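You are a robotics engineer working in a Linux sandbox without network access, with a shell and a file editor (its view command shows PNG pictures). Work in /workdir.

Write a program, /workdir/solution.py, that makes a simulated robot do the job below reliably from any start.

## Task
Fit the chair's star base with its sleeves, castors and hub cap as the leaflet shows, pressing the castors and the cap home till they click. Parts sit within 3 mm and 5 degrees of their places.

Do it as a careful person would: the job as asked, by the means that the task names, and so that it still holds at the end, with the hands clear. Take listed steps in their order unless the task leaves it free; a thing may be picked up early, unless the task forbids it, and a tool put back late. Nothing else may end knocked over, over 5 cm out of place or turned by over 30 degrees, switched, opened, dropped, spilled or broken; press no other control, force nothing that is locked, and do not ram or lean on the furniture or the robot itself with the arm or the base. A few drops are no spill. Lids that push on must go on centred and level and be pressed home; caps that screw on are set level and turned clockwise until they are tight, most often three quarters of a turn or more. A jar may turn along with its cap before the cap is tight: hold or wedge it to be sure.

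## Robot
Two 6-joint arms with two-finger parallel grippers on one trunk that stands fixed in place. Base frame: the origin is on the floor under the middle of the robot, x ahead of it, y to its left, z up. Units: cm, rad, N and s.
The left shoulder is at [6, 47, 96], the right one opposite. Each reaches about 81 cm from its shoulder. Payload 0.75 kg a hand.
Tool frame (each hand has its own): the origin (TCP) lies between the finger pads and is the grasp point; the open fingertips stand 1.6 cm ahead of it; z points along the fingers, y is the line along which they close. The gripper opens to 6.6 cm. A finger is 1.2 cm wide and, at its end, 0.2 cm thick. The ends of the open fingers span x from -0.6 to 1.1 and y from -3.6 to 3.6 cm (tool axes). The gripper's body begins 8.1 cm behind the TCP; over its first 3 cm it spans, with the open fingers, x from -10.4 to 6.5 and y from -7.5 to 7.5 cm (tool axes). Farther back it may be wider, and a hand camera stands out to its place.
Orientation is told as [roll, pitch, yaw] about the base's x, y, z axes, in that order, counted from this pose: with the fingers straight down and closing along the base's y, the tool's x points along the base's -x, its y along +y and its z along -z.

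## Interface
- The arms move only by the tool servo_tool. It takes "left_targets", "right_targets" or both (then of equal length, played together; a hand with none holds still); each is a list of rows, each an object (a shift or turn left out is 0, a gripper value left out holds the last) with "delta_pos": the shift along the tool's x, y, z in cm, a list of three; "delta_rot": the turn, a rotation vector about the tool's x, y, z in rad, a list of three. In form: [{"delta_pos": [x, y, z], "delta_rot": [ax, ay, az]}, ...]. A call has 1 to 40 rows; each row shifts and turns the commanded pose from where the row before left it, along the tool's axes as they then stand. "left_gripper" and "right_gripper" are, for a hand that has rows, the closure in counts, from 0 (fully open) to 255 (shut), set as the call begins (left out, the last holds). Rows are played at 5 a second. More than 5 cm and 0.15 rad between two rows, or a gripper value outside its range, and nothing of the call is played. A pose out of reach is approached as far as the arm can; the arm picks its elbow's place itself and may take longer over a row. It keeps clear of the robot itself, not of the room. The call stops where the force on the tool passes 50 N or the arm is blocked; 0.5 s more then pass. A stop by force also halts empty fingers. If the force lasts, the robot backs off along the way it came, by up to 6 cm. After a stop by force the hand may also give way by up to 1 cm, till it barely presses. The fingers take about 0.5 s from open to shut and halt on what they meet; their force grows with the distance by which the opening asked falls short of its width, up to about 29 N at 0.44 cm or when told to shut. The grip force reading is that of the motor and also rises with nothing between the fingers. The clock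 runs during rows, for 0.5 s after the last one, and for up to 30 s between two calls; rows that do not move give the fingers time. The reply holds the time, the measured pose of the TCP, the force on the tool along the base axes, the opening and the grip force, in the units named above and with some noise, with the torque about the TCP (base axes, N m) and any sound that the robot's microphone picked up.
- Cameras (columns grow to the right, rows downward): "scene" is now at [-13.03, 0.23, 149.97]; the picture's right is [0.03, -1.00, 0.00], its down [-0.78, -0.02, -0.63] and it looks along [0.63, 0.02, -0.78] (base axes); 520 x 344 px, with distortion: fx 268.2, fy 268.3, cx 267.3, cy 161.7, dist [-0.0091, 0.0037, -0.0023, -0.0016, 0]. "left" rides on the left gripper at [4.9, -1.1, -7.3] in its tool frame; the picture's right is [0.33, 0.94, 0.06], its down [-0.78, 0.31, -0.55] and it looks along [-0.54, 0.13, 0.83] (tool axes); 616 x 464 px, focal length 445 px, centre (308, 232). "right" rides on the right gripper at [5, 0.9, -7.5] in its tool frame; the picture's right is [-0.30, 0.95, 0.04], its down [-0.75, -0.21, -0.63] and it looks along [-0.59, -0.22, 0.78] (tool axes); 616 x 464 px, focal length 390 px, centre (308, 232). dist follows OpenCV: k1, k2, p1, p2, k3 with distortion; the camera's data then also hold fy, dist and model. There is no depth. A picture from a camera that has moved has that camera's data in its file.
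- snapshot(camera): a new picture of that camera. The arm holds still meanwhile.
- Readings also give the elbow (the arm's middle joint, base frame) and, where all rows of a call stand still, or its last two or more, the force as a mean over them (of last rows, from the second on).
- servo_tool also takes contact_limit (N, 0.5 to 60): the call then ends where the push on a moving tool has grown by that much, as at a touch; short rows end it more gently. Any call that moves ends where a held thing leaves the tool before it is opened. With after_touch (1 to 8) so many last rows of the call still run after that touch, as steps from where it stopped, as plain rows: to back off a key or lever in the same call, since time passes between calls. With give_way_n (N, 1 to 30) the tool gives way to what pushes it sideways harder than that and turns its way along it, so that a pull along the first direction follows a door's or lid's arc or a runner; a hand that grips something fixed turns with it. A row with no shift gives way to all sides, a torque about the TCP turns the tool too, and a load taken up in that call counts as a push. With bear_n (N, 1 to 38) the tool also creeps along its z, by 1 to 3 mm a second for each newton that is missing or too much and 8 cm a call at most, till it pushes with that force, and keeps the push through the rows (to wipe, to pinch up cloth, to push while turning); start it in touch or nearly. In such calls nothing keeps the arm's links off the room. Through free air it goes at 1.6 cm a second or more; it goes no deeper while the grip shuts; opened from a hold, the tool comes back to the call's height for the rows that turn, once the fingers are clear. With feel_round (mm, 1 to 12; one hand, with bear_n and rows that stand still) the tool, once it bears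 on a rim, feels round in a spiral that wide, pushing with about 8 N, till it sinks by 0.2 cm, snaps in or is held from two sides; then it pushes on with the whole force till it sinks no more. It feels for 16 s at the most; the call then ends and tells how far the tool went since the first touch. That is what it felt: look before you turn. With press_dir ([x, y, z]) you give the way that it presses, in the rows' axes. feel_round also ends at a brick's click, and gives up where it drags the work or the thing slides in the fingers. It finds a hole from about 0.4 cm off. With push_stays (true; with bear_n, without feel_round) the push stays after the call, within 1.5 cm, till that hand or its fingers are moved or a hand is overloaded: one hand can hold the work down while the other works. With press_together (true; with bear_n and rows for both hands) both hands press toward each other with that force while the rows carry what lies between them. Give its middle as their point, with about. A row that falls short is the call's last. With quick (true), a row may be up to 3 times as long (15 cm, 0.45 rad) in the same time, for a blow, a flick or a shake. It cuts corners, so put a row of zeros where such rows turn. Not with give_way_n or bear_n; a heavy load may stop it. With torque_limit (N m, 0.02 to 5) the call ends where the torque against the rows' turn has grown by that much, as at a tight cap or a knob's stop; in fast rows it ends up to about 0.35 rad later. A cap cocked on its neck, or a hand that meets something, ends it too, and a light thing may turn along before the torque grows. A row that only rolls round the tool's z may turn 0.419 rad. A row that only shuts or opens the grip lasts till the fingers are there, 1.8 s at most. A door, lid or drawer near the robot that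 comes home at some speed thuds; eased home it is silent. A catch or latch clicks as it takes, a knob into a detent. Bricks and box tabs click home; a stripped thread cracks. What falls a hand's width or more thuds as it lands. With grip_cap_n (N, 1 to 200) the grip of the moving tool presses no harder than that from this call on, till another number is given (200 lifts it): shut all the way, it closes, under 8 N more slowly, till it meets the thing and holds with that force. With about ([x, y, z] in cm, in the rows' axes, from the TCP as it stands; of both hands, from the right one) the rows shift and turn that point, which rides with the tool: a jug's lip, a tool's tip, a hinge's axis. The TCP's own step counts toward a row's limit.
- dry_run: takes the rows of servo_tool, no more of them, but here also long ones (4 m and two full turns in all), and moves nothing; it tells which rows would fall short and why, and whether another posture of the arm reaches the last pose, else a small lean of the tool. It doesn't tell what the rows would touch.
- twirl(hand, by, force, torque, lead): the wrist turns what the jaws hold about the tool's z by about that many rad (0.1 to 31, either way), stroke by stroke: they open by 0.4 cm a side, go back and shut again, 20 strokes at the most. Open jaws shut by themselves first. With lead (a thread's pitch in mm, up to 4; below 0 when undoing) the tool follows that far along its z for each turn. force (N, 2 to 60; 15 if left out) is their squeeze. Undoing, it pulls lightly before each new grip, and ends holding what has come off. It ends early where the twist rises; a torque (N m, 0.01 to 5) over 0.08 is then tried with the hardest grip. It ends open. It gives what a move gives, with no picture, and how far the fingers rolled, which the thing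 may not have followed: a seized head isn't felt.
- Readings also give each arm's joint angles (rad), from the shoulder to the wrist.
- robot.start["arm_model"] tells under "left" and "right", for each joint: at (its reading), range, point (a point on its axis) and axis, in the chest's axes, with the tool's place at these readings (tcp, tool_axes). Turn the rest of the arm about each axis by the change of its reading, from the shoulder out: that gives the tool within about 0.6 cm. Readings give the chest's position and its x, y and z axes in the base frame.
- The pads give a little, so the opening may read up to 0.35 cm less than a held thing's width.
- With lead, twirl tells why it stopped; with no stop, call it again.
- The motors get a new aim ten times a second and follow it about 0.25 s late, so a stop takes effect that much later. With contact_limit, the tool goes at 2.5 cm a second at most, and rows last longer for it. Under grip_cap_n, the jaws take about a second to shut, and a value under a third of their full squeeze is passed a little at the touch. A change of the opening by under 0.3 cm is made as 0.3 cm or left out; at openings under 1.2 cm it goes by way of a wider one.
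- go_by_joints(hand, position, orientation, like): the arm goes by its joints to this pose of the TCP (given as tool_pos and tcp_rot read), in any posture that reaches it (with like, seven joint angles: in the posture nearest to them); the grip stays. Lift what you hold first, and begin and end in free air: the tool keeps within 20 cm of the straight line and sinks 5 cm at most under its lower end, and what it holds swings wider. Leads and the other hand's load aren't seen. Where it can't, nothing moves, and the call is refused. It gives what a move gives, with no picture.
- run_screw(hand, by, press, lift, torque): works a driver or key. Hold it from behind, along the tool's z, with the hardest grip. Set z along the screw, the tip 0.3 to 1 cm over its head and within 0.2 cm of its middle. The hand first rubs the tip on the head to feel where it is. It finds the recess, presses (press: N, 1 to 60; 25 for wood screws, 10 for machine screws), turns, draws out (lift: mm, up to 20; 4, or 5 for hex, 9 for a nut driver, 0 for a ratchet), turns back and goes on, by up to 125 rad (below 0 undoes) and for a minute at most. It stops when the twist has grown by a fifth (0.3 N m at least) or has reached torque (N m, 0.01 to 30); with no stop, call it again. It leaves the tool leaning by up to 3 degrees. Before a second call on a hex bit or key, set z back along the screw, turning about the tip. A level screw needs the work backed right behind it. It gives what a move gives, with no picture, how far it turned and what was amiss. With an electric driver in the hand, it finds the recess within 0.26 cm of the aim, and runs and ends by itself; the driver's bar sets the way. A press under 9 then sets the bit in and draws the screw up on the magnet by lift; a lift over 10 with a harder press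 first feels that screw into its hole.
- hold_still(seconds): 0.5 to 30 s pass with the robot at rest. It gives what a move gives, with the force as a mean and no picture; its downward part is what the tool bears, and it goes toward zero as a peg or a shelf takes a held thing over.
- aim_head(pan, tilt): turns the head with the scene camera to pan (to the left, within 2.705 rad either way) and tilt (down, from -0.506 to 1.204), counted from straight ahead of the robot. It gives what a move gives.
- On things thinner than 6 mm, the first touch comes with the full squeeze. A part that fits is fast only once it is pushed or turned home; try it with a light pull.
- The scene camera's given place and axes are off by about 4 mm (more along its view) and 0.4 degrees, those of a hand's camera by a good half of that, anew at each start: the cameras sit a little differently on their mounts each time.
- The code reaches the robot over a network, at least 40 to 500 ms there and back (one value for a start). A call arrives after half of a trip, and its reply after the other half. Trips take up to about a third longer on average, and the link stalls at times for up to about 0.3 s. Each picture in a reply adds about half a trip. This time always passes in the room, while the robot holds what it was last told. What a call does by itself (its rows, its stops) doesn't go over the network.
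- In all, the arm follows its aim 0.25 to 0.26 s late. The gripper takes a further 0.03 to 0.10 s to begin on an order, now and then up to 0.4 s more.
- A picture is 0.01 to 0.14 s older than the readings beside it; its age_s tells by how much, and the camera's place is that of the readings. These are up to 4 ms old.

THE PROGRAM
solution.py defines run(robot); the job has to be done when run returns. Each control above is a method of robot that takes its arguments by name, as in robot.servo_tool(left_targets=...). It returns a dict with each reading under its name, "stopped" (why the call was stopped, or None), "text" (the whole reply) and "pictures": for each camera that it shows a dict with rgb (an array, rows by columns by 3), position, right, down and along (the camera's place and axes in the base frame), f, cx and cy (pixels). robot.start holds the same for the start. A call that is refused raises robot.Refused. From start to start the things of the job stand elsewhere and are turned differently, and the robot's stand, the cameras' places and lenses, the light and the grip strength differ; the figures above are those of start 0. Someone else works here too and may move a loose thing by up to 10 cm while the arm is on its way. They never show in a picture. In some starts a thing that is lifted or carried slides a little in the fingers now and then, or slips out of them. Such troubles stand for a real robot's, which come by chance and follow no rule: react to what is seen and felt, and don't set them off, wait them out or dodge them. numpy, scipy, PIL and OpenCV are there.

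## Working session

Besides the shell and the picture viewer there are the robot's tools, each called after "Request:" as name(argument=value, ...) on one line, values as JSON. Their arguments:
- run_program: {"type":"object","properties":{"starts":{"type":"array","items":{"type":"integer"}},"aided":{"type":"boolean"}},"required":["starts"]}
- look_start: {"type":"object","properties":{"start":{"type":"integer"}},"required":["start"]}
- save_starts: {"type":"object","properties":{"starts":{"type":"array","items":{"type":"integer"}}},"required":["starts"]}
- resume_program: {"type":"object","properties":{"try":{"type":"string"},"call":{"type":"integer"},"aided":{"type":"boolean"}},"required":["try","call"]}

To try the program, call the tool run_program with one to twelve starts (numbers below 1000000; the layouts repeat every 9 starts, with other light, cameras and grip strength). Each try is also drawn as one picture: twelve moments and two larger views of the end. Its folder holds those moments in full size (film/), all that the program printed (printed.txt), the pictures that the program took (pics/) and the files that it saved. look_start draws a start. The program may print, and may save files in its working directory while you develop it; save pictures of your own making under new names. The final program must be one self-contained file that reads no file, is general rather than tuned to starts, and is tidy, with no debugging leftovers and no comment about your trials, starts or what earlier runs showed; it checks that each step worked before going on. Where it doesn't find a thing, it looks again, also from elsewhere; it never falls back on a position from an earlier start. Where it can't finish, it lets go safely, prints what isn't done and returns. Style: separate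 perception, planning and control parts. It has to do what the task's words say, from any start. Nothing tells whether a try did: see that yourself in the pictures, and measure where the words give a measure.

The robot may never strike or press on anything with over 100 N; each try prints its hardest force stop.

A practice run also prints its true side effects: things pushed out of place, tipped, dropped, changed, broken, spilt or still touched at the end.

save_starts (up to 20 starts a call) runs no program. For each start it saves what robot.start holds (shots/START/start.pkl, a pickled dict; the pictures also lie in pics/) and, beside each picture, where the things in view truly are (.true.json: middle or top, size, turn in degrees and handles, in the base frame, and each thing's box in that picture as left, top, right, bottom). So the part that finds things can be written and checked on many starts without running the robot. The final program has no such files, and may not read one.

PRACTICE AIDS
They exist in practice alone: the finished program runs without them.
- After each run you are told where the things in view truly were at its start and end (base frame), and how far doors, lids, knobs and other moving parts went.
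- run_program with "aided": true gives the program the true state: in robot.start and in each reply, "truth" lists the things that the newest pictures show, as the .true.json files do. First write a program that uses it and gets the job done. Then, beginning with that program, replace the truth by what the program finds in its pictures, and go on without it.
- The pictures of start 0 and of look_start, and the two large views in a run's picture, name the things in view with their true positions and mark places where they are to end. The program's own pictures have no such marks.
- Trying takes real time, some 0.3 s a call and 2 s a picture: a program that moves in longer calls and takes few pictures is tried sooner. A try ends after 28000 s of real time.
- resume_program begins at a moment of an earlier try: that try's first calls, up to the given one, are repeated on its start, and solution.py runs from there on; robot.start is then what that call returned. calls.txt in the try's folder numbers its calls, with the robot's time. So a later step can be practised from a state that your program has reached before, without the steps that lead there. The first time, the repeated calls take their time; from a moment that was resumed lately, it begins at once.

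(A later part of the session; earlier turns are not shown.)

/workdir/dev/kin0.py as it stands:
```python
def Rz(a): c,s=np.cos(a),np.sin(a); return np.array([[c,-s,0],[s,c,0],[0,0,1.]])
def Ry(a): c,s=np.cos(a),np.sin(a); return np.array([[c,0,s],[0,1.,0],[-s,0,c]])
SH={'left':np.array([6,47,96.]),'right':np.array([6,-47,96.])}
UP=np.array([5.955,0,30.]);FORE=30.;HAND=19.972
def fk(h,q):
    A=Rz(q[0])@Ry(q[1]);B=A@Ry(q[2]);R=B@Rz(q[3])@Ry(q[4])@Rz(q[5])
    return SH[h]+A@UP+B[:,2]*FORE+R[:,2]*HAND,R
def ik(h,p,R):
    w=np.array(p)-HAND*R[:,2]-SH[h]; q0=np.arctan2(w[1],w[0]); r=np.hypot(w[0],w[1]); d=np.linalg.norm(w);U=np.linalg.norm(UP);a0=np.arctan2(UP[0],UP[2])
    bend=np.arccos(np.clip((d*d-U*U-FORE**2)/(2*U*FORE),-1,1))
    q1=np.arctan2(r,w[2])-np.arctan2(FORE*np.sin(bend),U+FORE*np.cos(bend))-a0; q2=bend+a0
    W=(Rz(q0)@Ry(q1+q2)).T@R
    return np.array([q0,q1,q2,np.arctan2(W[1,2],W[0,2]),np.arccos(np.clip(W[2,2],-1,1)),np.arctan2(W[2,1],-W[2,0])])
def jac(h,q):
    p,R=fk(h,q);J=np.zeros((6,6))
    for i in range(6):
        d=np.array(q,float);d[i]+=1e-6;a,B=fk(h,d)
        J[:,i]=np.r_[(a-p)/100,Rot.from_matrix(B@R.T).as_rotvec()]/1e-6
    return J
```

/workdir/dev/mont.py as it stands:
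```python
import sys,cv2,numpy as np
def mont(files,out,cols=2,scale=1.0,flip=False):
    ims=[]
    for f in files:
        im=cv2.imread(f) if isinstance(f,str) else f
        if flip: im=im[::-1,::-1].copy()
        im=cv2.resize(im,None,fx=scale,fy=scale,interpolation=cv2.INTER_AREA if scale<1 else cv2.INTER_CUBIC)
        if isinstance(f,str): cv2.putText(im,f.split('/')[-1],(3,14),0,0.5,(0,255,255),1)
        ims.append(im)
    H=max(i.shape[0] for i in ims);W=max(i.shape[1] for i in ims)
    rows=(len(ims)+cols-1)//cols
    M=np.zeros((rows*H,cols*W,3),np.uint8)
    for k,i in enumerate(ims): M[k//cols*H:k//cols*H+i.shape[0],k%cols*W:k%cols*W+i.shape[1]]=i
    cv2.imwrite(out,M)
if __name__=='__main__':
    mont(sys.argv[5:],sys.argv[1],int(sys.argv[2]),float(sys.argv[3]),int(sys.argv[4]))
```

Request:
run_program(starts=[1,12,4], aided=true)

```text
start 1: the program ran to its end; ended at 237 s after 181 calls; force stops 0; side effects: none; picture: runs/008_start1/film.png
truly, at the start (base frame, cm): star base middle [53.3, 0.7, 76.1], turned -89.0 degrees; castor sleeve middle [30.2, 37.1, 76.3], turned -73.0 degrees; castor sleeve middle [38.7, 36.6, 76.3], turned -106.0 degrees; castor sleeve middle [42.5, 36.0, 76.3], turned -102.0 degrees; castor sleeve middle [46.5, 36.5, 76.3], turned -82.0 degrees; castor sleeve middle [53.0, 35.9, 76.3], turned -72.0 degrees; twin castor middle [35.0, -36.2, 78.2], turned 0.0 degrees; twin castor middle [35.1, -45.9, 78.2], turned 0.0 degrees; twin castor middle [45.0, -36.2, 78.2], turned 0.0 degrees; twin castor middle [45.1, -45.8, 78.2], turned 0.0 degrees; twin castor middle [55.1, -36.1, 78.2], turned 0.0 degrees; hub cap middle [38.4, 51.4, 74.6], turned 106.0 degrees
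truly, at the end (base frame, cm): star base middle [53.3, 0.7, 76.1], turned -89.0 degrees; castor sleeve middle [30.2, 37.1, 76.3], turned -73.0 degrees; castor sleeve middle [38.7, 36.6, 76.3], turned -106.0 degrees; castor sleeve middle [42.5, 36.0, 76.3], turned -102.0 degrees; castor sleeve middle [46.5, 36.5, 76.3], turned -82.0 degrees; castor sleeve middle [53.0, 35.9, 76.3], turned -72.0 degrees; twin castor middle [35.0, -36.2, 78.2], turned 0.0 degrees; twin castor middle [35.1, -45.9, 78.2], turned 0.0 degrees; twin castor middle [45.0, -36.2, 78.2], turned 0.0 degrees; twin castor middle [45.1, -45.8, 78.2], turned 0.0 degrees; twin castor middle [55.1, -36.1, 78.2], turned 0.0 degrees; hub cap middle [38.4, 51.4, 74.6], turned 106.0 degrees
['t: 2.0', 'left_tool_pos: [28.13, 44.86, 101.58]', 'left_tcp_rot: [0.002, 0.028, 0.003]', 'left_wrist_force: [4.5, 0.4, 2.6]', 'left_ft_torque: [0.0, 0.12, 0.05]', 'left_finger_gap: 6.61', 'left_grasp_force: 0.0', 'left_joint angles: [0.096, -0.424, 0.0, 2.138, 0.0, 1.457, 0.098]', 'left_elbow: [-0.9, 47.7, 125.81]']
['t: 3.7', 'right_tool_pos: [28.15, -44.87, 101.64]', 'right_tcp_rot: [-0.004, 0.021, -0.003]', 'right_wrist_force: [3.9, 1.1, 2.6]', 'right_ft_torque: [0.04, 0.12, -0.05]', 'right_finger_gap: 6.61', 'right_grasp_force: 0.1', 'right_joint angles: [0.098, -0.428, 0.0, 2.138, -0.002, 1.454, 0.099]', 'right_elbow: [-1.01, -47.69, 125.81]']

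start 12: the program ran to its end; ended at 173 s after 181 calls; force stops 0; side effects: none; picture: runs/008_start12/film.png
truly, at the start (base frame, cm): star base middle [53.2, 1.2, 76.0], turned -97.0 degrees; castor sleeve middle [42.4, 36.7, 76.1], turned -86.0 degrees; castor sleeve middle [47.1, 33.3, 76.1], turned -102.0 degrees; castor sleeve middle [51.2, 33.2, 76.1], turned -81.0 degrees; castor sleeve middle [57.8, 32.9, 76.1], turned -92.0 degrees; castor sleeve middle [62.2, 35.3, 76.1], turned -102.0 degrees; twin castor middle [37.0, -38.5, 77.9], turned -5.0 degrees; twin castor middle [36.1, -47.5, 77.9], turned -5.0 degrees; twin castor middle [46.3, -39.4, 77.9], turned -5.0 degrees; twin castor middle [45.5, -48.4, 77.9], turned -5.0 degrees; twin castor middle [55.7, -40.3, 77.9], turned -5.0 degrees; hub cap middle [51.6, 40.7, 74.6], turned 96.0 degrees
truly, at the end (base frame, cm): star base middle [53.2, 1.2, 76.0], turned -97.0 degrees; castor sleeve middle [42.4, 36.7, 76.1], turned -86.0 degrees; castor sleeve middle [47.1, 33.3, 76.1], turned -102.0 degrees; castor sleeve middle [51.2, 33.2, 76.1], turned -81.0 degrees; castor sleeve middle [57.8, 32.9, 76.1], turned -92.0 degrees; castor sleeve middle [62.2, 35.3, 76.1], turned -102.0 degrees; twin castor middle [37.0, -38.5, 77.9], turned -5.0 degrees; twin castor middle [36.1, -47.5, 77.9], turned -5.0 degrees; twin castor middle [46.3, -39.4, 77.9], turned -5.0 degrees; twin castor middle [45.5, -48.4, 77.9], turned -5.0 degrees; twin castor middle [55.7, -40.3, 77.9], turned -5.0 degrees; hub cap middle [51.6, 40.7, 74.6], turned 96.0 degrees
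['t: 2.2', 'left_tool_pos: [28.14, 44.85, 101.62]', 'left_tcp_rot: [0.002, 0.021, 0.0]', 'left_wrist_force: [4.4, -1.3, 2.4]', 'left_ft_torque: [-0.02, 0.08, 0.02]', 'left_finger_gap: 6.61', 'left_grasp_force: 0.1', 'left_joint angles: [0.098, -0.428, 0.0, 2.138, 0.0, 1.454, 0.096]', 'left_elbow: [-1.0, 47.7, 125.8]']
['t: 3.7', 'right_tool_pos: [28.27, -44.88, 101.55]', 'right_tcp_rot: [0.0, 0.012, -0.003]', 'right_wrist_force: [4.3, -0.4, 0.1]', 'right_ft_torque: [0.03, -0.15, 0.01]', 'right_finger_gap: 6.61', 'right_grasp_force: 0.2', 'right_joint angles: [0.094, -0.429, 0.0, 2.142, 0.002, 1.443, 0.096]', 'right_elbow: [-0.99, -47.68, 125.8]']

start 4: the program ran to its end; ended at 216 s after 181 calls; force stops 0; side effects: none; picture: runs/008_start4/film.png
truly, at the start (base frame, cm): star base middle [51.3, -3.2, 76.1], turned -85.0 degrees; castor sleeve middle [34.8, 35.9, 76.3], turned -103.0 degrees; castor sleeve middle [39.6, 35.8, 76.3], turned -104.0 degrees; castor sleeve middle [45.1, 35.3, 76.3], turned -106.0 degrees; castor sleeve middle [52.9, 33.7, 76.3], turned -89.0 degrees; castor sleeve middle [58.5, 32.6, 76.3], turned -92.0 degrees; twin castor middle [32.3, -39.9, 78.1], turned -5.0 degrees; twin castor middle [31.6, -49.1, 78.1], turned -5.0 degrees; twin castor middle [41.9, -40.7, 78.1], turned -5.0 degrees; twin castor middle [41.1, -49.9, 78.1], turned -5.0 degrees; twin castor middle [51.4, -41.5, 78.1], turned -5.0 degrees; hub cap middle [52.5, 39.3, 74.7], turned 68.0 degrees
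truly, at the end (base frame, cm): star base middle [51.3, -3.2, 76.1], turned -85.0 degrees; castor sleeve middle [34.8, 35.9, 76.3], turned -103.0 degrees; castor sleeve middle [39.6, 35.8, 76.3], turned -104.0 degrees; castor sleeve middle [45.1, 35.3, 76.3], turned -106.0 degrees; castor sleeve middle [52.9, 33.7, 76.3], turned -89.0 degrees; castor sleeve middle [58.5, 32.6, 76.3], turned -92.0 degrees; twin castor middle [32.3, -39.9, 78.1], turned -5.0 degrees; twin castor middle [31.6, -49.1, 78.1], turned -5.0 degrees; twin castor middle [41.9, -40.7, 78.1], turned -5.0 degrees; twin castor middle [41.1, -49.9, 78.1], turned -5.0 degrees; twin castor middle [51.4, -41.5, 78.1], turned -5.0 degrees; hub cap middle [52.5, 39.3, 74.7], turned 68.0 degrees
['t: 2.4', 'left_tool_pos: [28.14, 44.94, 101.63]', 'left_tcp_rot: [0.002, 0.023, -0.002]', 'left_wrist_force: [4.1, -0.7, 2.0]', 'left_ft_torque: [-0.03, 0.16, 0.03]', 'left_finger_gap: 6.59', 'left_grasp_force: 0.0', 'left_joint angles: [0.093, -0.428, 0.0, 2.138, 0.0, 1.454, 0.091]', 'left_elbow: [-1.0, 47.6, 125.82]']
['t: 3.9', 'right_tool_pos: [28.18, -44.88, 101.68]', 'right_tcp_rot: [-0.001, 0.019, 0.002]', 'right_wrist_force: [3.9, 0.5, 2.1]', 'right_ft_torque: [0.0, 0.13, -0.04]', 'right_finger_gap: 6.59', 'right_grasp_force: 0.1', 'right_joint angles: [0.096, -0.429, 0.0, 2.136, 0.0, 1.454, 0.093]', 'right_elbow: [-1.0, -47.72, 125.8]']
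```

```bash
cd /workdir; P=runs/008_start12/pics; python3 dev/mont.py tmp/a.png 4 0.6 1 $(ls $P/*left.png | grep -v 000_ | sed -n '2p;7p;12p;17p') $(ls $P/*right.png | grep -v 000_ | sed -n '2p;7p;12p;17p') $(ls runs/008_start4/pics/*left.png | grep -v 000_ | sed -n '4p;9p;14p;20p') $(ls runs/008_start1/pics/*right.png | grep -v 000_ | sed -n '4p;9p;14p;20p'); df -h . | tail -1; du -sh runs/008_start1
```

```text
/dev/vda        252G  1.9G   80G   3% /
101M	runs/008_start1
```

View /workdir/tmp/a.png

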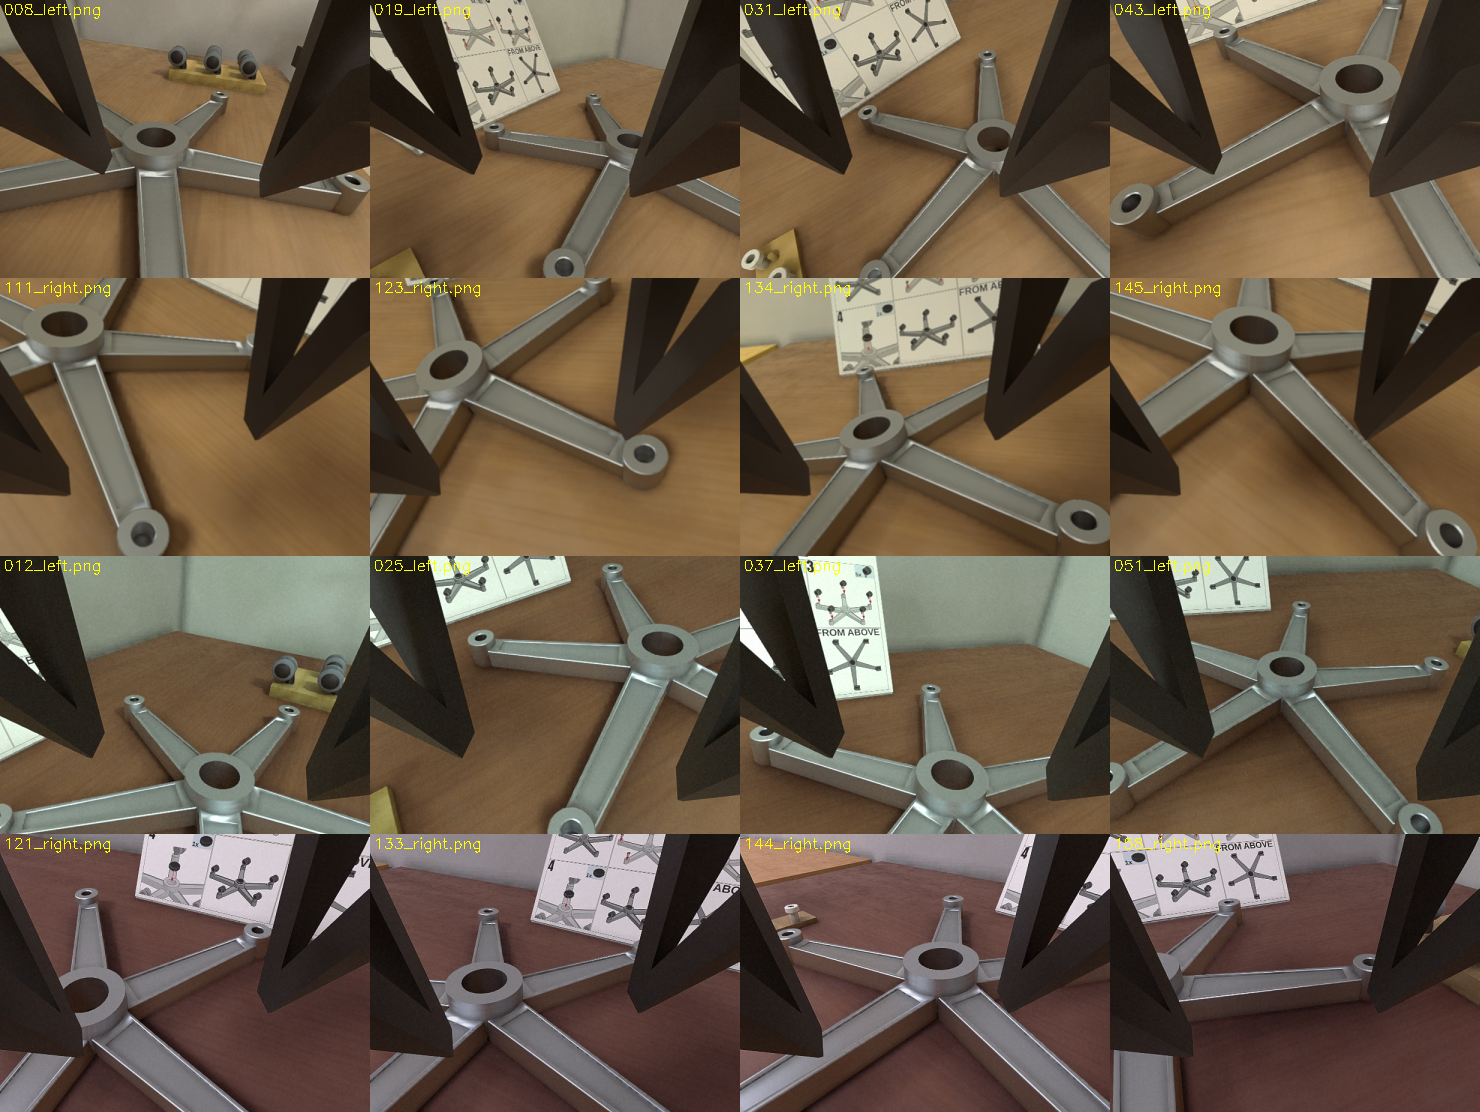

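```bash
cd /workdir/dev && cat > vis0.py <<'EOF'
exec(open('/workdir/dev/base0.py').read()+open('/workdir/dev/kin0.py').read())
from mont import mont
from scipy.optimize import least_squares
from scipy.ndimage import map_coordinates
class Cam:
    def __init__(s,pic):
        s.p=np.array(pic['position'],float); s.R=Rot.from_matrix(np.array([pic['right'],pic['down'],pic['along']]).T).as_matrix(); s.f=pic['f'];s.c=np.array([pic['cx'],pic['cy']])-0.5;s.rgb=pic['rgb']
    def proj(s,P):
        c=(np.asarray(P,float)-s.p)@s.R; return c[...,:2]/np.maximum(c[...,2:],0.05)*s.f+s.c
    def ray(s,uv):
        d=np.concatenate([(np.asarray(uv,float)-s.c)/s.f,np.ones(np.shape(uv)[:-1]+(1,))],-1)@s.R.T; return d/np.linalg.norm(d,axis=-1,keepdims=True)
def toolcam(st,h):
    c=Cam(st['pictures'][h]); R=Rot.from_matrix(np.array(st['arm_model'][h]['tool_axes']).T).as_matrix(); p=np.array(st['arm_model'][h]['tcp'])+[0,0,96]
    c.p=R.T@(c.p-p);c.R=R.T@c.R;return c
def dots(im,uv,col=(0,255,0),k=1):
    for u,v in uv:
        if abs(u)<5000 and abs(v)<5000: cv2.circle(im,(int(round((u+.5)*k-.5)),int(round((v+.5)*k-.5))),1 if k>1 else 0,col,-1)
EOF
cat > t3.py <<'EOF'
from vis0 import *
ims=[]
for s,h in [(1,'left'),(1,'right'),(8,'left'),(4,'right')]:
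    st=pickle.load(open(f'/workdir/shots/{s}/start.pkl','rb'));c=toolcam(st,h)
    im=(255*(c.rgb[:,:,::-1]/255)**0.6).astype(np.uint8).copy()
    for sg in (1,-1):
        for z in np.arange(-6.4,1.7,1):
            dots(im,c.proj([[x,sg*3.3,z] for x in np.arange(-3,3.01,0.1)]),(0,255,0))
        for x in range(-3,4):
            dots(im,c.proj([[x,sg*3.3,z] for z in np.arange(-6.4,1.61,0.05)]),(0,0,255) if x==0 else (0,255,0))
    ims.append(im)
mont(ims,'/workdir/tmp/a.png',2,1.2)
EOF
python3 t3.py
```

```text
(no output)
```

View /workdir/tmp/a.png

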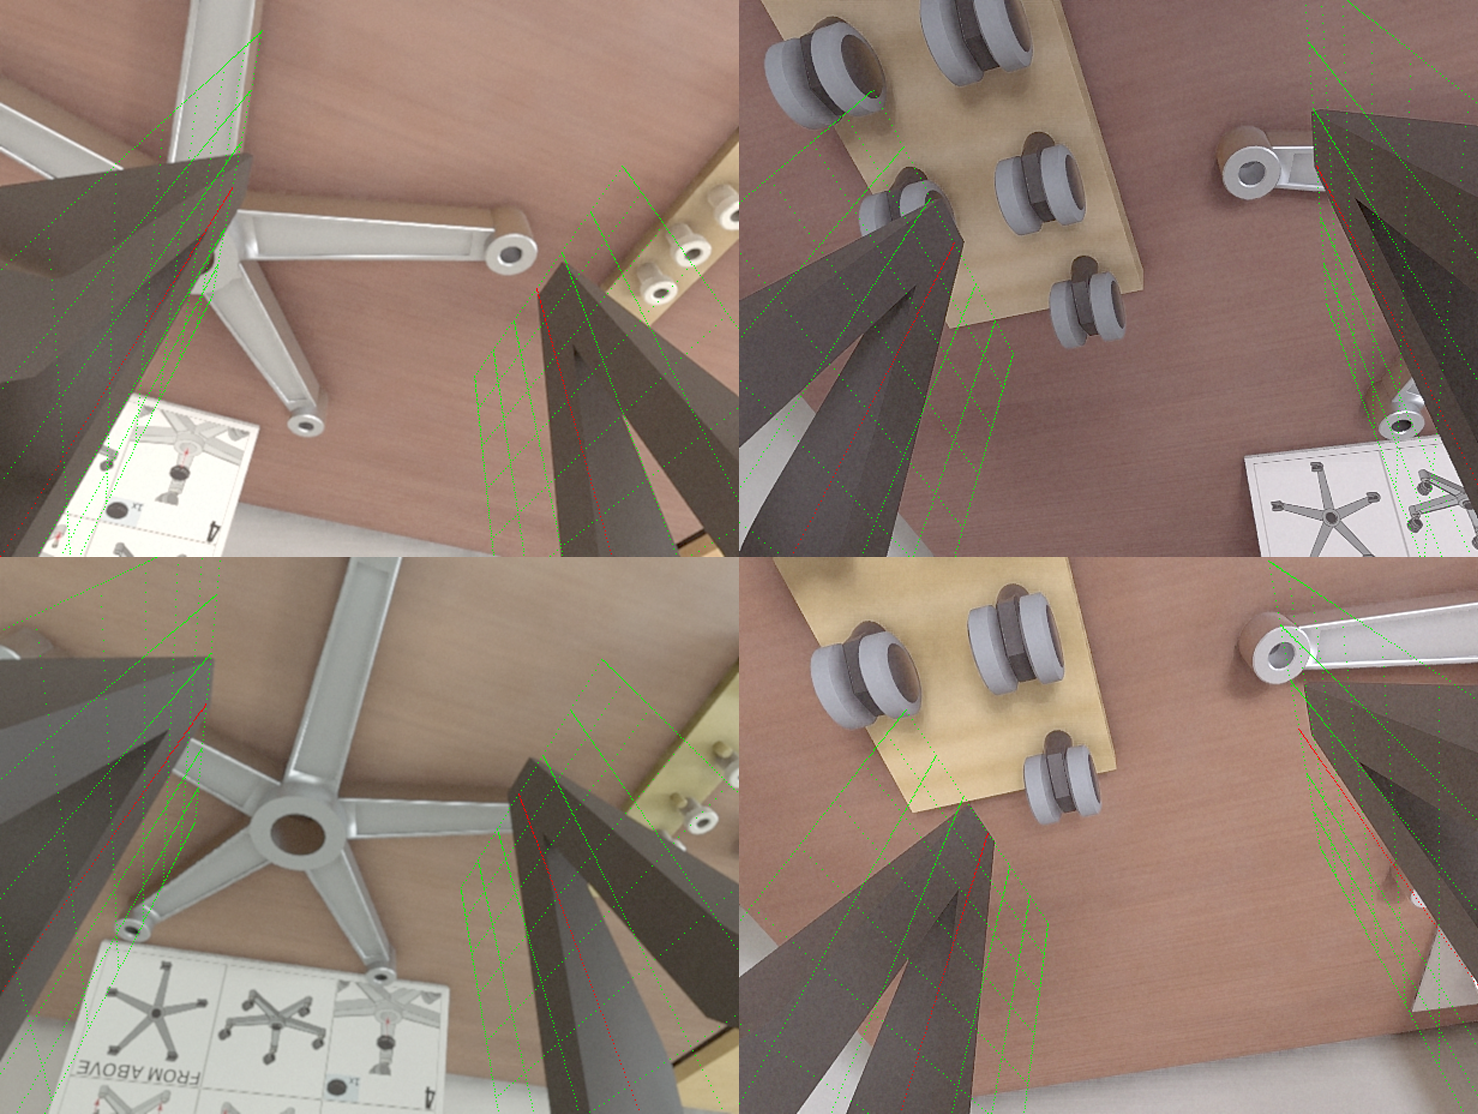

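```bash
cd /workdir/dev && cat > t4.py <<'EOF'
from vis0 import *
from scipy.sparse import lil_matrix
# inner-far tip, inner-far root, inner-near tip, outer-near tip, outer-near root
M0=np.array([[-0.1,0,1.6],[-1.0,0,-5],[1.1,0,1.6],[1.1,0.2,1.6],[2.4,2.0,-5]])
def lines(M,sg,g=3.3):
    V=(M+[0,g,0])*[1,sg,1]; return [(V[0],V[1]),(V[0],V[2]),(V[3],V[4])],V.mean(0)
obs=[];cams=[]
for s in range(58):
    st=pickle.load(open(f'/workdir/shots/{s}/start.pkl','rb'))
    for h in ('left','right'):
        c=toolcam(st,h); G=cv2.GaussianBlur(np.log(c.rgb[:,:,0].astype(np.float32)+8),(0,0),1.0);o=[]
        for sg in (1,-1):
            ls,mid=lines(M0,sg)
            for li,(a,b) in enumerate(ls):
                t=np.linspace(0.08,1,200) if li!=1 else np.linspace(0.25,0.75,12)
                uv=c.proj(a+t[:,None]*(b-a)); ok=(uv>5).all(1)&(uv<[610,458]).all(1); uv=uv[ok]
                if len(uv)<10: continue
                d=uv[-1]-uv[0];d/=np.linalg.norm(d);n=np.array([-d[1],d[0]]);n*=np.sign(n@(uv[0]-c.proj(mid)))
                w=np.linspace(0,1,40);uv=uv[0]+w[:,None]*(uv[-1]-uv[0])
                S=np.arange(-45,45.1,0.5);X=uv[:,None]+S[None,:,None]*n
                g=np.clip(np.gradient(map_coordinates(G,[X[...,1],X[...,0]],order=1,mode='nearest'),axis=1),0,None)**0.7
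                I=np.arange(len(S));idx=np.rint(I[:,None,None]*(1-w)+I[None,:,None]*w).astype(int)
                sc=g[np.arange(40),idx].mean(-1)
                if li==1: sc[np.abs(I[:,None]-I)>6]=0
                i,j=np.unravel_index(sc.argmax(),sc.shape)
                o+=[(sg,li,uv[0]+S[i]*n),(sg,li,uv[-1]+S[j]*n)]
        obs.append(o);cams.append(c);c.rgb=None
def res1(M,c,o,x):
    R=cv2.Rodrigues(x[3:])[0]@c.R;p=c.p+x[:3];r=[]
    for sg,li,uv in o:
        a,b=lines(M[(1-sg)//2],sg)[0][li];n=R.T@np.cross(a-p,b-p)
        r.append((n[:2]@(uv-c.c)+n[2]*c.f)/np.hypot(*n[:2]))
    return np.array(r)
N=len(cams)
free=np.ones((2,5,3),bool);free[:,[1,4],2]=False
def getM(x): M=np.array([M0,M0]);M[free]+=x[:free.sum()];return M
nf=free.sum()
def res(x):
    M=getM(x);out=[x[:nf]*0.5]
    for k in range(N):
        xx=x[nf+6*k:nf+6*k+6];r=res1(M,cams[k],obs[k],xx)/0.5
        out+=[np.sign(r)*np.sqrt(4*np.log1p(r*r/4)),xx[:3]/0.15,xx[3:]/0.003]
    return np.concatenate(out)
n=len(res(np.zeros(nf+6*N)));Sp=lil_matrix((n,nf+6*N));Sp[:,:nf]=1;i=nf
for k in range(N): m=len(obs[k])+6;Sp[i:i+m,nf+6*k:nf+6*k+6]=1;i+=m
x=np.zeros(nf+6*N)
x[:nf]=least_squares(lambda y:np.concatenate([y*2]+[res1(getM(y),cams[k],obs[k],np.zeros(6))/8 for k in range(0,N,3)]),x[:nf],loss='soft_l1',max_nfev=15).x
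for k in range(N): x[nf+6*k:nf+6*k+3]=least_squares(lambda y:res1(getM(x),cams[k],obs[k],np.r_[y,0,0,0]),np.zeros(3),loss='soft_l1').x
x=least_squares(res,x,jac_sparsity=Sp,max_nfev=40,x_scale='jac').x
M=getM(x);print(M);X=x[nf:].reshape(-1,6);print(X.mean(0),X.std(0))
r=np.concatenate([res1(M,cams[k],obs[k],X[k]) for k in range(N)]);print(np.percentile(np.abs(r),[50,75,90,95]))
print('cam axes',np.array([cams[k].R.T@X[k,:3] for k in range(N)]).std(0))
EOF
time python3 t4.py
```

```text
[[[ 0.023 -0.104  1.321]
  [-2.245  0.528 -5.   ]
  [ 1.113 -0.087  1.353]
  [ 0.859 -0.031  1.754]
  [ 2.238  2.869 -5.   ]]

 [[ 0.036 -0.162  1.309]
  [-2.219  0.458 -5.   ]
  [ 1.102 -0.157  1.31 ]
  [ 0.889 -0.095  1.685]
  [ 2.267  2.749 -5.   ]]]
[ 0. -0. -0. -0.  0. -0.] [0.206 0.138 0.227 0.002 0.001 0.002]
[0.15  0.26  0.442 2.181]
cam axes [0.133 0.165 0.261]
real	1m3.182s
user	1m3.512s
sys	0m0.701s
```

```bash
cd /workdir/dev && cat >> vis0.py <<'EOF'
FING=np.array([[0.03,-0.13,1.32],[-2.23,0.49,-5],[1.11,-0.12,1.33],[0.87,-0.06,1.72],[2.25,2.81,-5],[-2.2,3,-5],[2.2,0.5,-5]])
def finger_mask(tc,gap,grow=0):
    m=np.zeros((464,616),np.uint8)
    for sg in (1,-1):
        cv2.fillConvexPoly(m,cv2.convexHull(np.rint(tc.proj((FING+[0,gap/2,0])*[1,sg,1])).astype(np.int32)),1)
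    return cv2.dilate(m,cv2.getStructuringElement(cv2.MORPH_ELLIPSE,(2*grow+1,2*grow+1)))
def ring(c,r,n,sign=1):
    a=np.arange(n)*2*np.pi/n;d=np.c_[np.cos(a),np.sin(a),0*a]
    return np.array(c)+r*d,np.c_[-d[:,1],d[:,0],0*a],sign*d
def search(G,uv,n,reach):
    S=np.arange(-reach-1,reach+1.01,0.5);t=n[:,::-1]*[1,-1]
    X=uv[:,None,None]+S[None,:,None,None]*n[:,None,None]+np.array([-1,0,1.])[None,None,:,None]*t[:,None,None]
    v=map_coordinates(G,[X[...,1],X[...,0]],order=1,mode='nearest').mean(-1)
    g=v[:,:-2]-v[:,2:];S=S[1:-1]
    pk=(g[:,1:-1]>=g[:,:-2])&(g[:,1:-1]>=g[:,2:])
    k=(g[:,1:-1]*pk*np.exp(-0.5*(S[1:-1]/reach)**2)).argmax(1)+1;i=np.arange(len(uv))
    a,b,c=g[i,k-1],g[i,k],g[i,k+1]
    return S[k]+0.5*np.clip(0.5*(a-c)/np.minimum(a-2*b+c,-1e-6),-.5,.5),b*pk[i,k-1]
def normals(cam,P,T,D):
    uv=cam.proj(P);t=cam.proj(P+0.01*T)-uv;t/=np.linalg.norm(t,axis=1)[:,None]+1e-12
    n=t[:,::-1]*[1,-1];n*=np.sign(((cam.proj(P+0.01*D)-uv)*n).sum(1))[:,None];return uv,n
def inview(uv,mask):
    ok=(uv>4).all(1)&(uv<[611,459]).all(1);ij=np.clip(np.rint(uv),0,[615,463]).astype(int);return ok&(mask[ij[:,1],ij[:,0]]==0)
def best_shift(G,mask,uv,n,reach,sig=3,step=2):
    B=cv2.GaussianBlur(G,(0,0),sig);gy,gx=np.gradient(B);m=np.hypot(gx,gy);k=(1-mask)/(m+2.0);pad=reach+2
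    gx=np.pad(gx*k,pad);gy=np.pad(gy*k,pad);sc=0
    for (u,v),(a,b) in zip(np.rint(uv).astype(int)+pad,n):
        sl=np.s_[v-reach:v+reach+1:step,u-reach:u+reach+1:step];sc=sc+a*gx[sl]+b*gy[sl]
    j,i=np.unravel_index(sc.argmin(),sc.shape);return np.array([i,j])*step-reach
EOF
cat > t5.py <<'EOF'
from vis0 import *
import copy,sys
names='R rs zs rb rh zh rhb w0 w1 z0 z1'.split()
g=np.array([24.6,1.9,3.8,0.85,4.3,5.2,2.45,2.2,1.45,3.2,3.2])
def star(g):
    R,rs,zs,rb,rh,zh,rhb,w0,w1,z0,z1=g;out=[ring([0,0,zh],rh,40),ring([0,0,zh],rhb,40,-1)]
    for k in range(5):
        Q=Rz(np.pi+k*2*np.pi/5);c=Q@[R,0,zs];out+=[ring(c,rs,24),ring(c,rb,16,-1)]
        for sg in (1,-1):
            a,b=np.array([7,sg*w0,z0]),np.array([21,sg*w1,z1]);t=np.linspace(0,1,16)[:,None]
            out.append(((a+t*(b-a))@Q.T,(0*t+(b-a)/14)@Q.T,(0*t+[0,sg,0])@Q.T))
    return [np.vstack(x) for x in zip(*out)]
def moved(c,x):
    c=copy.copy(c);c.p=c.p+x[:3];c.R=cv2.Rodrigues(x[3:])[0]@c.R;return c
views=[]
for run in ['008_start1','008_start12','008_start4']:
    L=pickle.load(open(f'/workdir/runs/{run}/log.pkl','rb'));st=L[0][2];sb=st['truth'][0]
    for n,k,r in L[1:]:
        if 'left_tool_pos' in r: last=r
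        for h in ('left','right'):
            if h in r['pictures']:
                c=Cam(r['pictures'][h]);tc=toolcam(st,h);tc.rgb=None
                views.append(dict(run=run,h=h,c=c,tc=tc,mask=finger_mask(tc,6.6,22),sb=sb,x=np.zeros(6),G=c.rgb[:,:,2].copy()));c.rgb=None
    del L
def world(v,g):
    k=sum(v['sb']['size'][:2])/99.0;Q=Rz(np.radians(v['sb']['yaw']+90));o=np.r_[v['sb']['centre'][:2],v['sb']['foot_top_z'][0]]+Q@[0.0955*g[0]*k,0,0]
    P,T,D=star(g);return o+k*P@Q.T,T@Q.T,D@Q.T
W=np.r_[[1/0.7]*3,[1/0.05]*3]
for it in range(4):
    H=np.zeros((11,11));bb=np.zeros(11)
    for v in views:
        P,T,D=world(v,g);G=cv2.GaussianBlur(v['G'].astype(np.float32),(0,0),0.8)
        if it<3:
            uv,n=normals(v['c'],P,T,D);ok=inview(uv,0*v['mask'])
            d=best_shift(G,v['mask'],uv[ok],n[ok],70,4);m=uv[ok].mean(0)
            v['x']=np.r_[0,0,0,np.cross(v['c'].ray(m+d),v['c'].ray(m))]
        for reach in (16,12,8,5,3,3) if it<3 else (3,2):
            uv,n=normals(moved(v['c'],v['x']),P,T,D);ok=inview(uv,v['mask'])
            s,b=search(G,uv,n,reach);ok&=b>2.5;q=(uv+s[:,None]*n)[ok];n=n[ok]
            f=lambda x,P=P:((moved(v['c'],x).proj(P[ok])-q)*n).sum(1)
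            for _ in range(3):
                r=f(v['x']);J=np.array([(f(v['x']+e*1e-5)-r)/1e-5 for e in np.eye(6)]).T;w=1/(1+(r/(reach/4))**2)/(reach/2)**2
                A=J.T@(J*w[:,None])+np.diag(W**2);v['x']=v['x']-np.linalg.solve(A,J.T@(w*r)+W**2*v['x'])
        r=f(v['x']);v['n']=ok.sum();v['med']=np.median(np.abs(r));v['cov']=np.linalg.inv(A);v['frac']=ok.sum()/inview(uv,v['mask']).sum()
        Jg=np.array([(f(v['x'],world(v,g+e*1e-4)[0])-r)/1e-4 for e in np.eye(11)]).T
        C=Jg.T@(J*w[:,None]);H+=Jg.T@(Jg*w[:,None])-C@np.linalg.solve(A,C.T);bb+=Jg.T@(w*r)
    H[0,0]+=1e9;H[5,5]+=1e9
    g=g-np.linalg.solve(H,bb);print(dict(zip(names,g.round(3).tolist())),np.median([v['med'] for v in views]),np.percentile([v['frac'] for v in views],[5,25,50]))
ims=[]
for v in views[5::40]:
    im=cv2.cvtColor(v['G'],cv2.COLOR_GRAY2BGR);P=world(v,g)[0];dots(im,v['c'].proj(P),(0,0,255));dots(im,moved(v['c'],v['x']).proj(P));ims.append(im)
mont(ims[:4],'/workdir/tmp/a.png',2,1)
for v in views: v['G']=v['mask']=None
pickle.dump((g,views),open('/workdir/tmp/views.pkl','wb'))
EOF
time python3 t5.py
```

```text
{'R': 24.6, 'rs': 1.896, 'zs': 3.893, 'rb': 0.836, 'rh': 4.253, 'zh': 5.2, 'rhb': 2.46, 'w0': 2.209, 'w1': 1.518, 'z0': 3.03, 'z1': 3.078} 0.5692324190040094 [0.784 0.861 0.891]
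{'R': 24.6, 'rs': 1.894, 'zs': 4.007, 'rb': 0.83, 'rh': 4.225, 'zh': 5.2, 'rhb': 2.462, 'w0': 2.221, 'w1': 1.563, 'z0': 2.913, 'z1': 2.934} 0.41355979048984504 [0.893 0.937 0.96 ]
{'R': 24.6, 'rs': 1.894, 'zs': 4.051, 'rb': 0.829, 'rh': 4.221, 'zh': 5.2, 'rhb': 2.463, 'w0': 2.227, 'w1': 1.577, 'z0': 2.884, 'z1': 2.886} 0.2288863094512618 [0.929 0.957 0.972]
{'R': 24.6, 'rs': 1.896, 'zs': 4.061, 'rb': 0.826, 'rh': 4.219, 'zh': 5.2, 'rhb': 2.463, 'w0': 2.227, 'w1': 1.581, 'z0': 2.88, 'z1': 2.877} 0.18190812066325296 [0.917 0.948 0.967]
real	0m27.611s
user	0m27.400s
sys	0m0.296s
```

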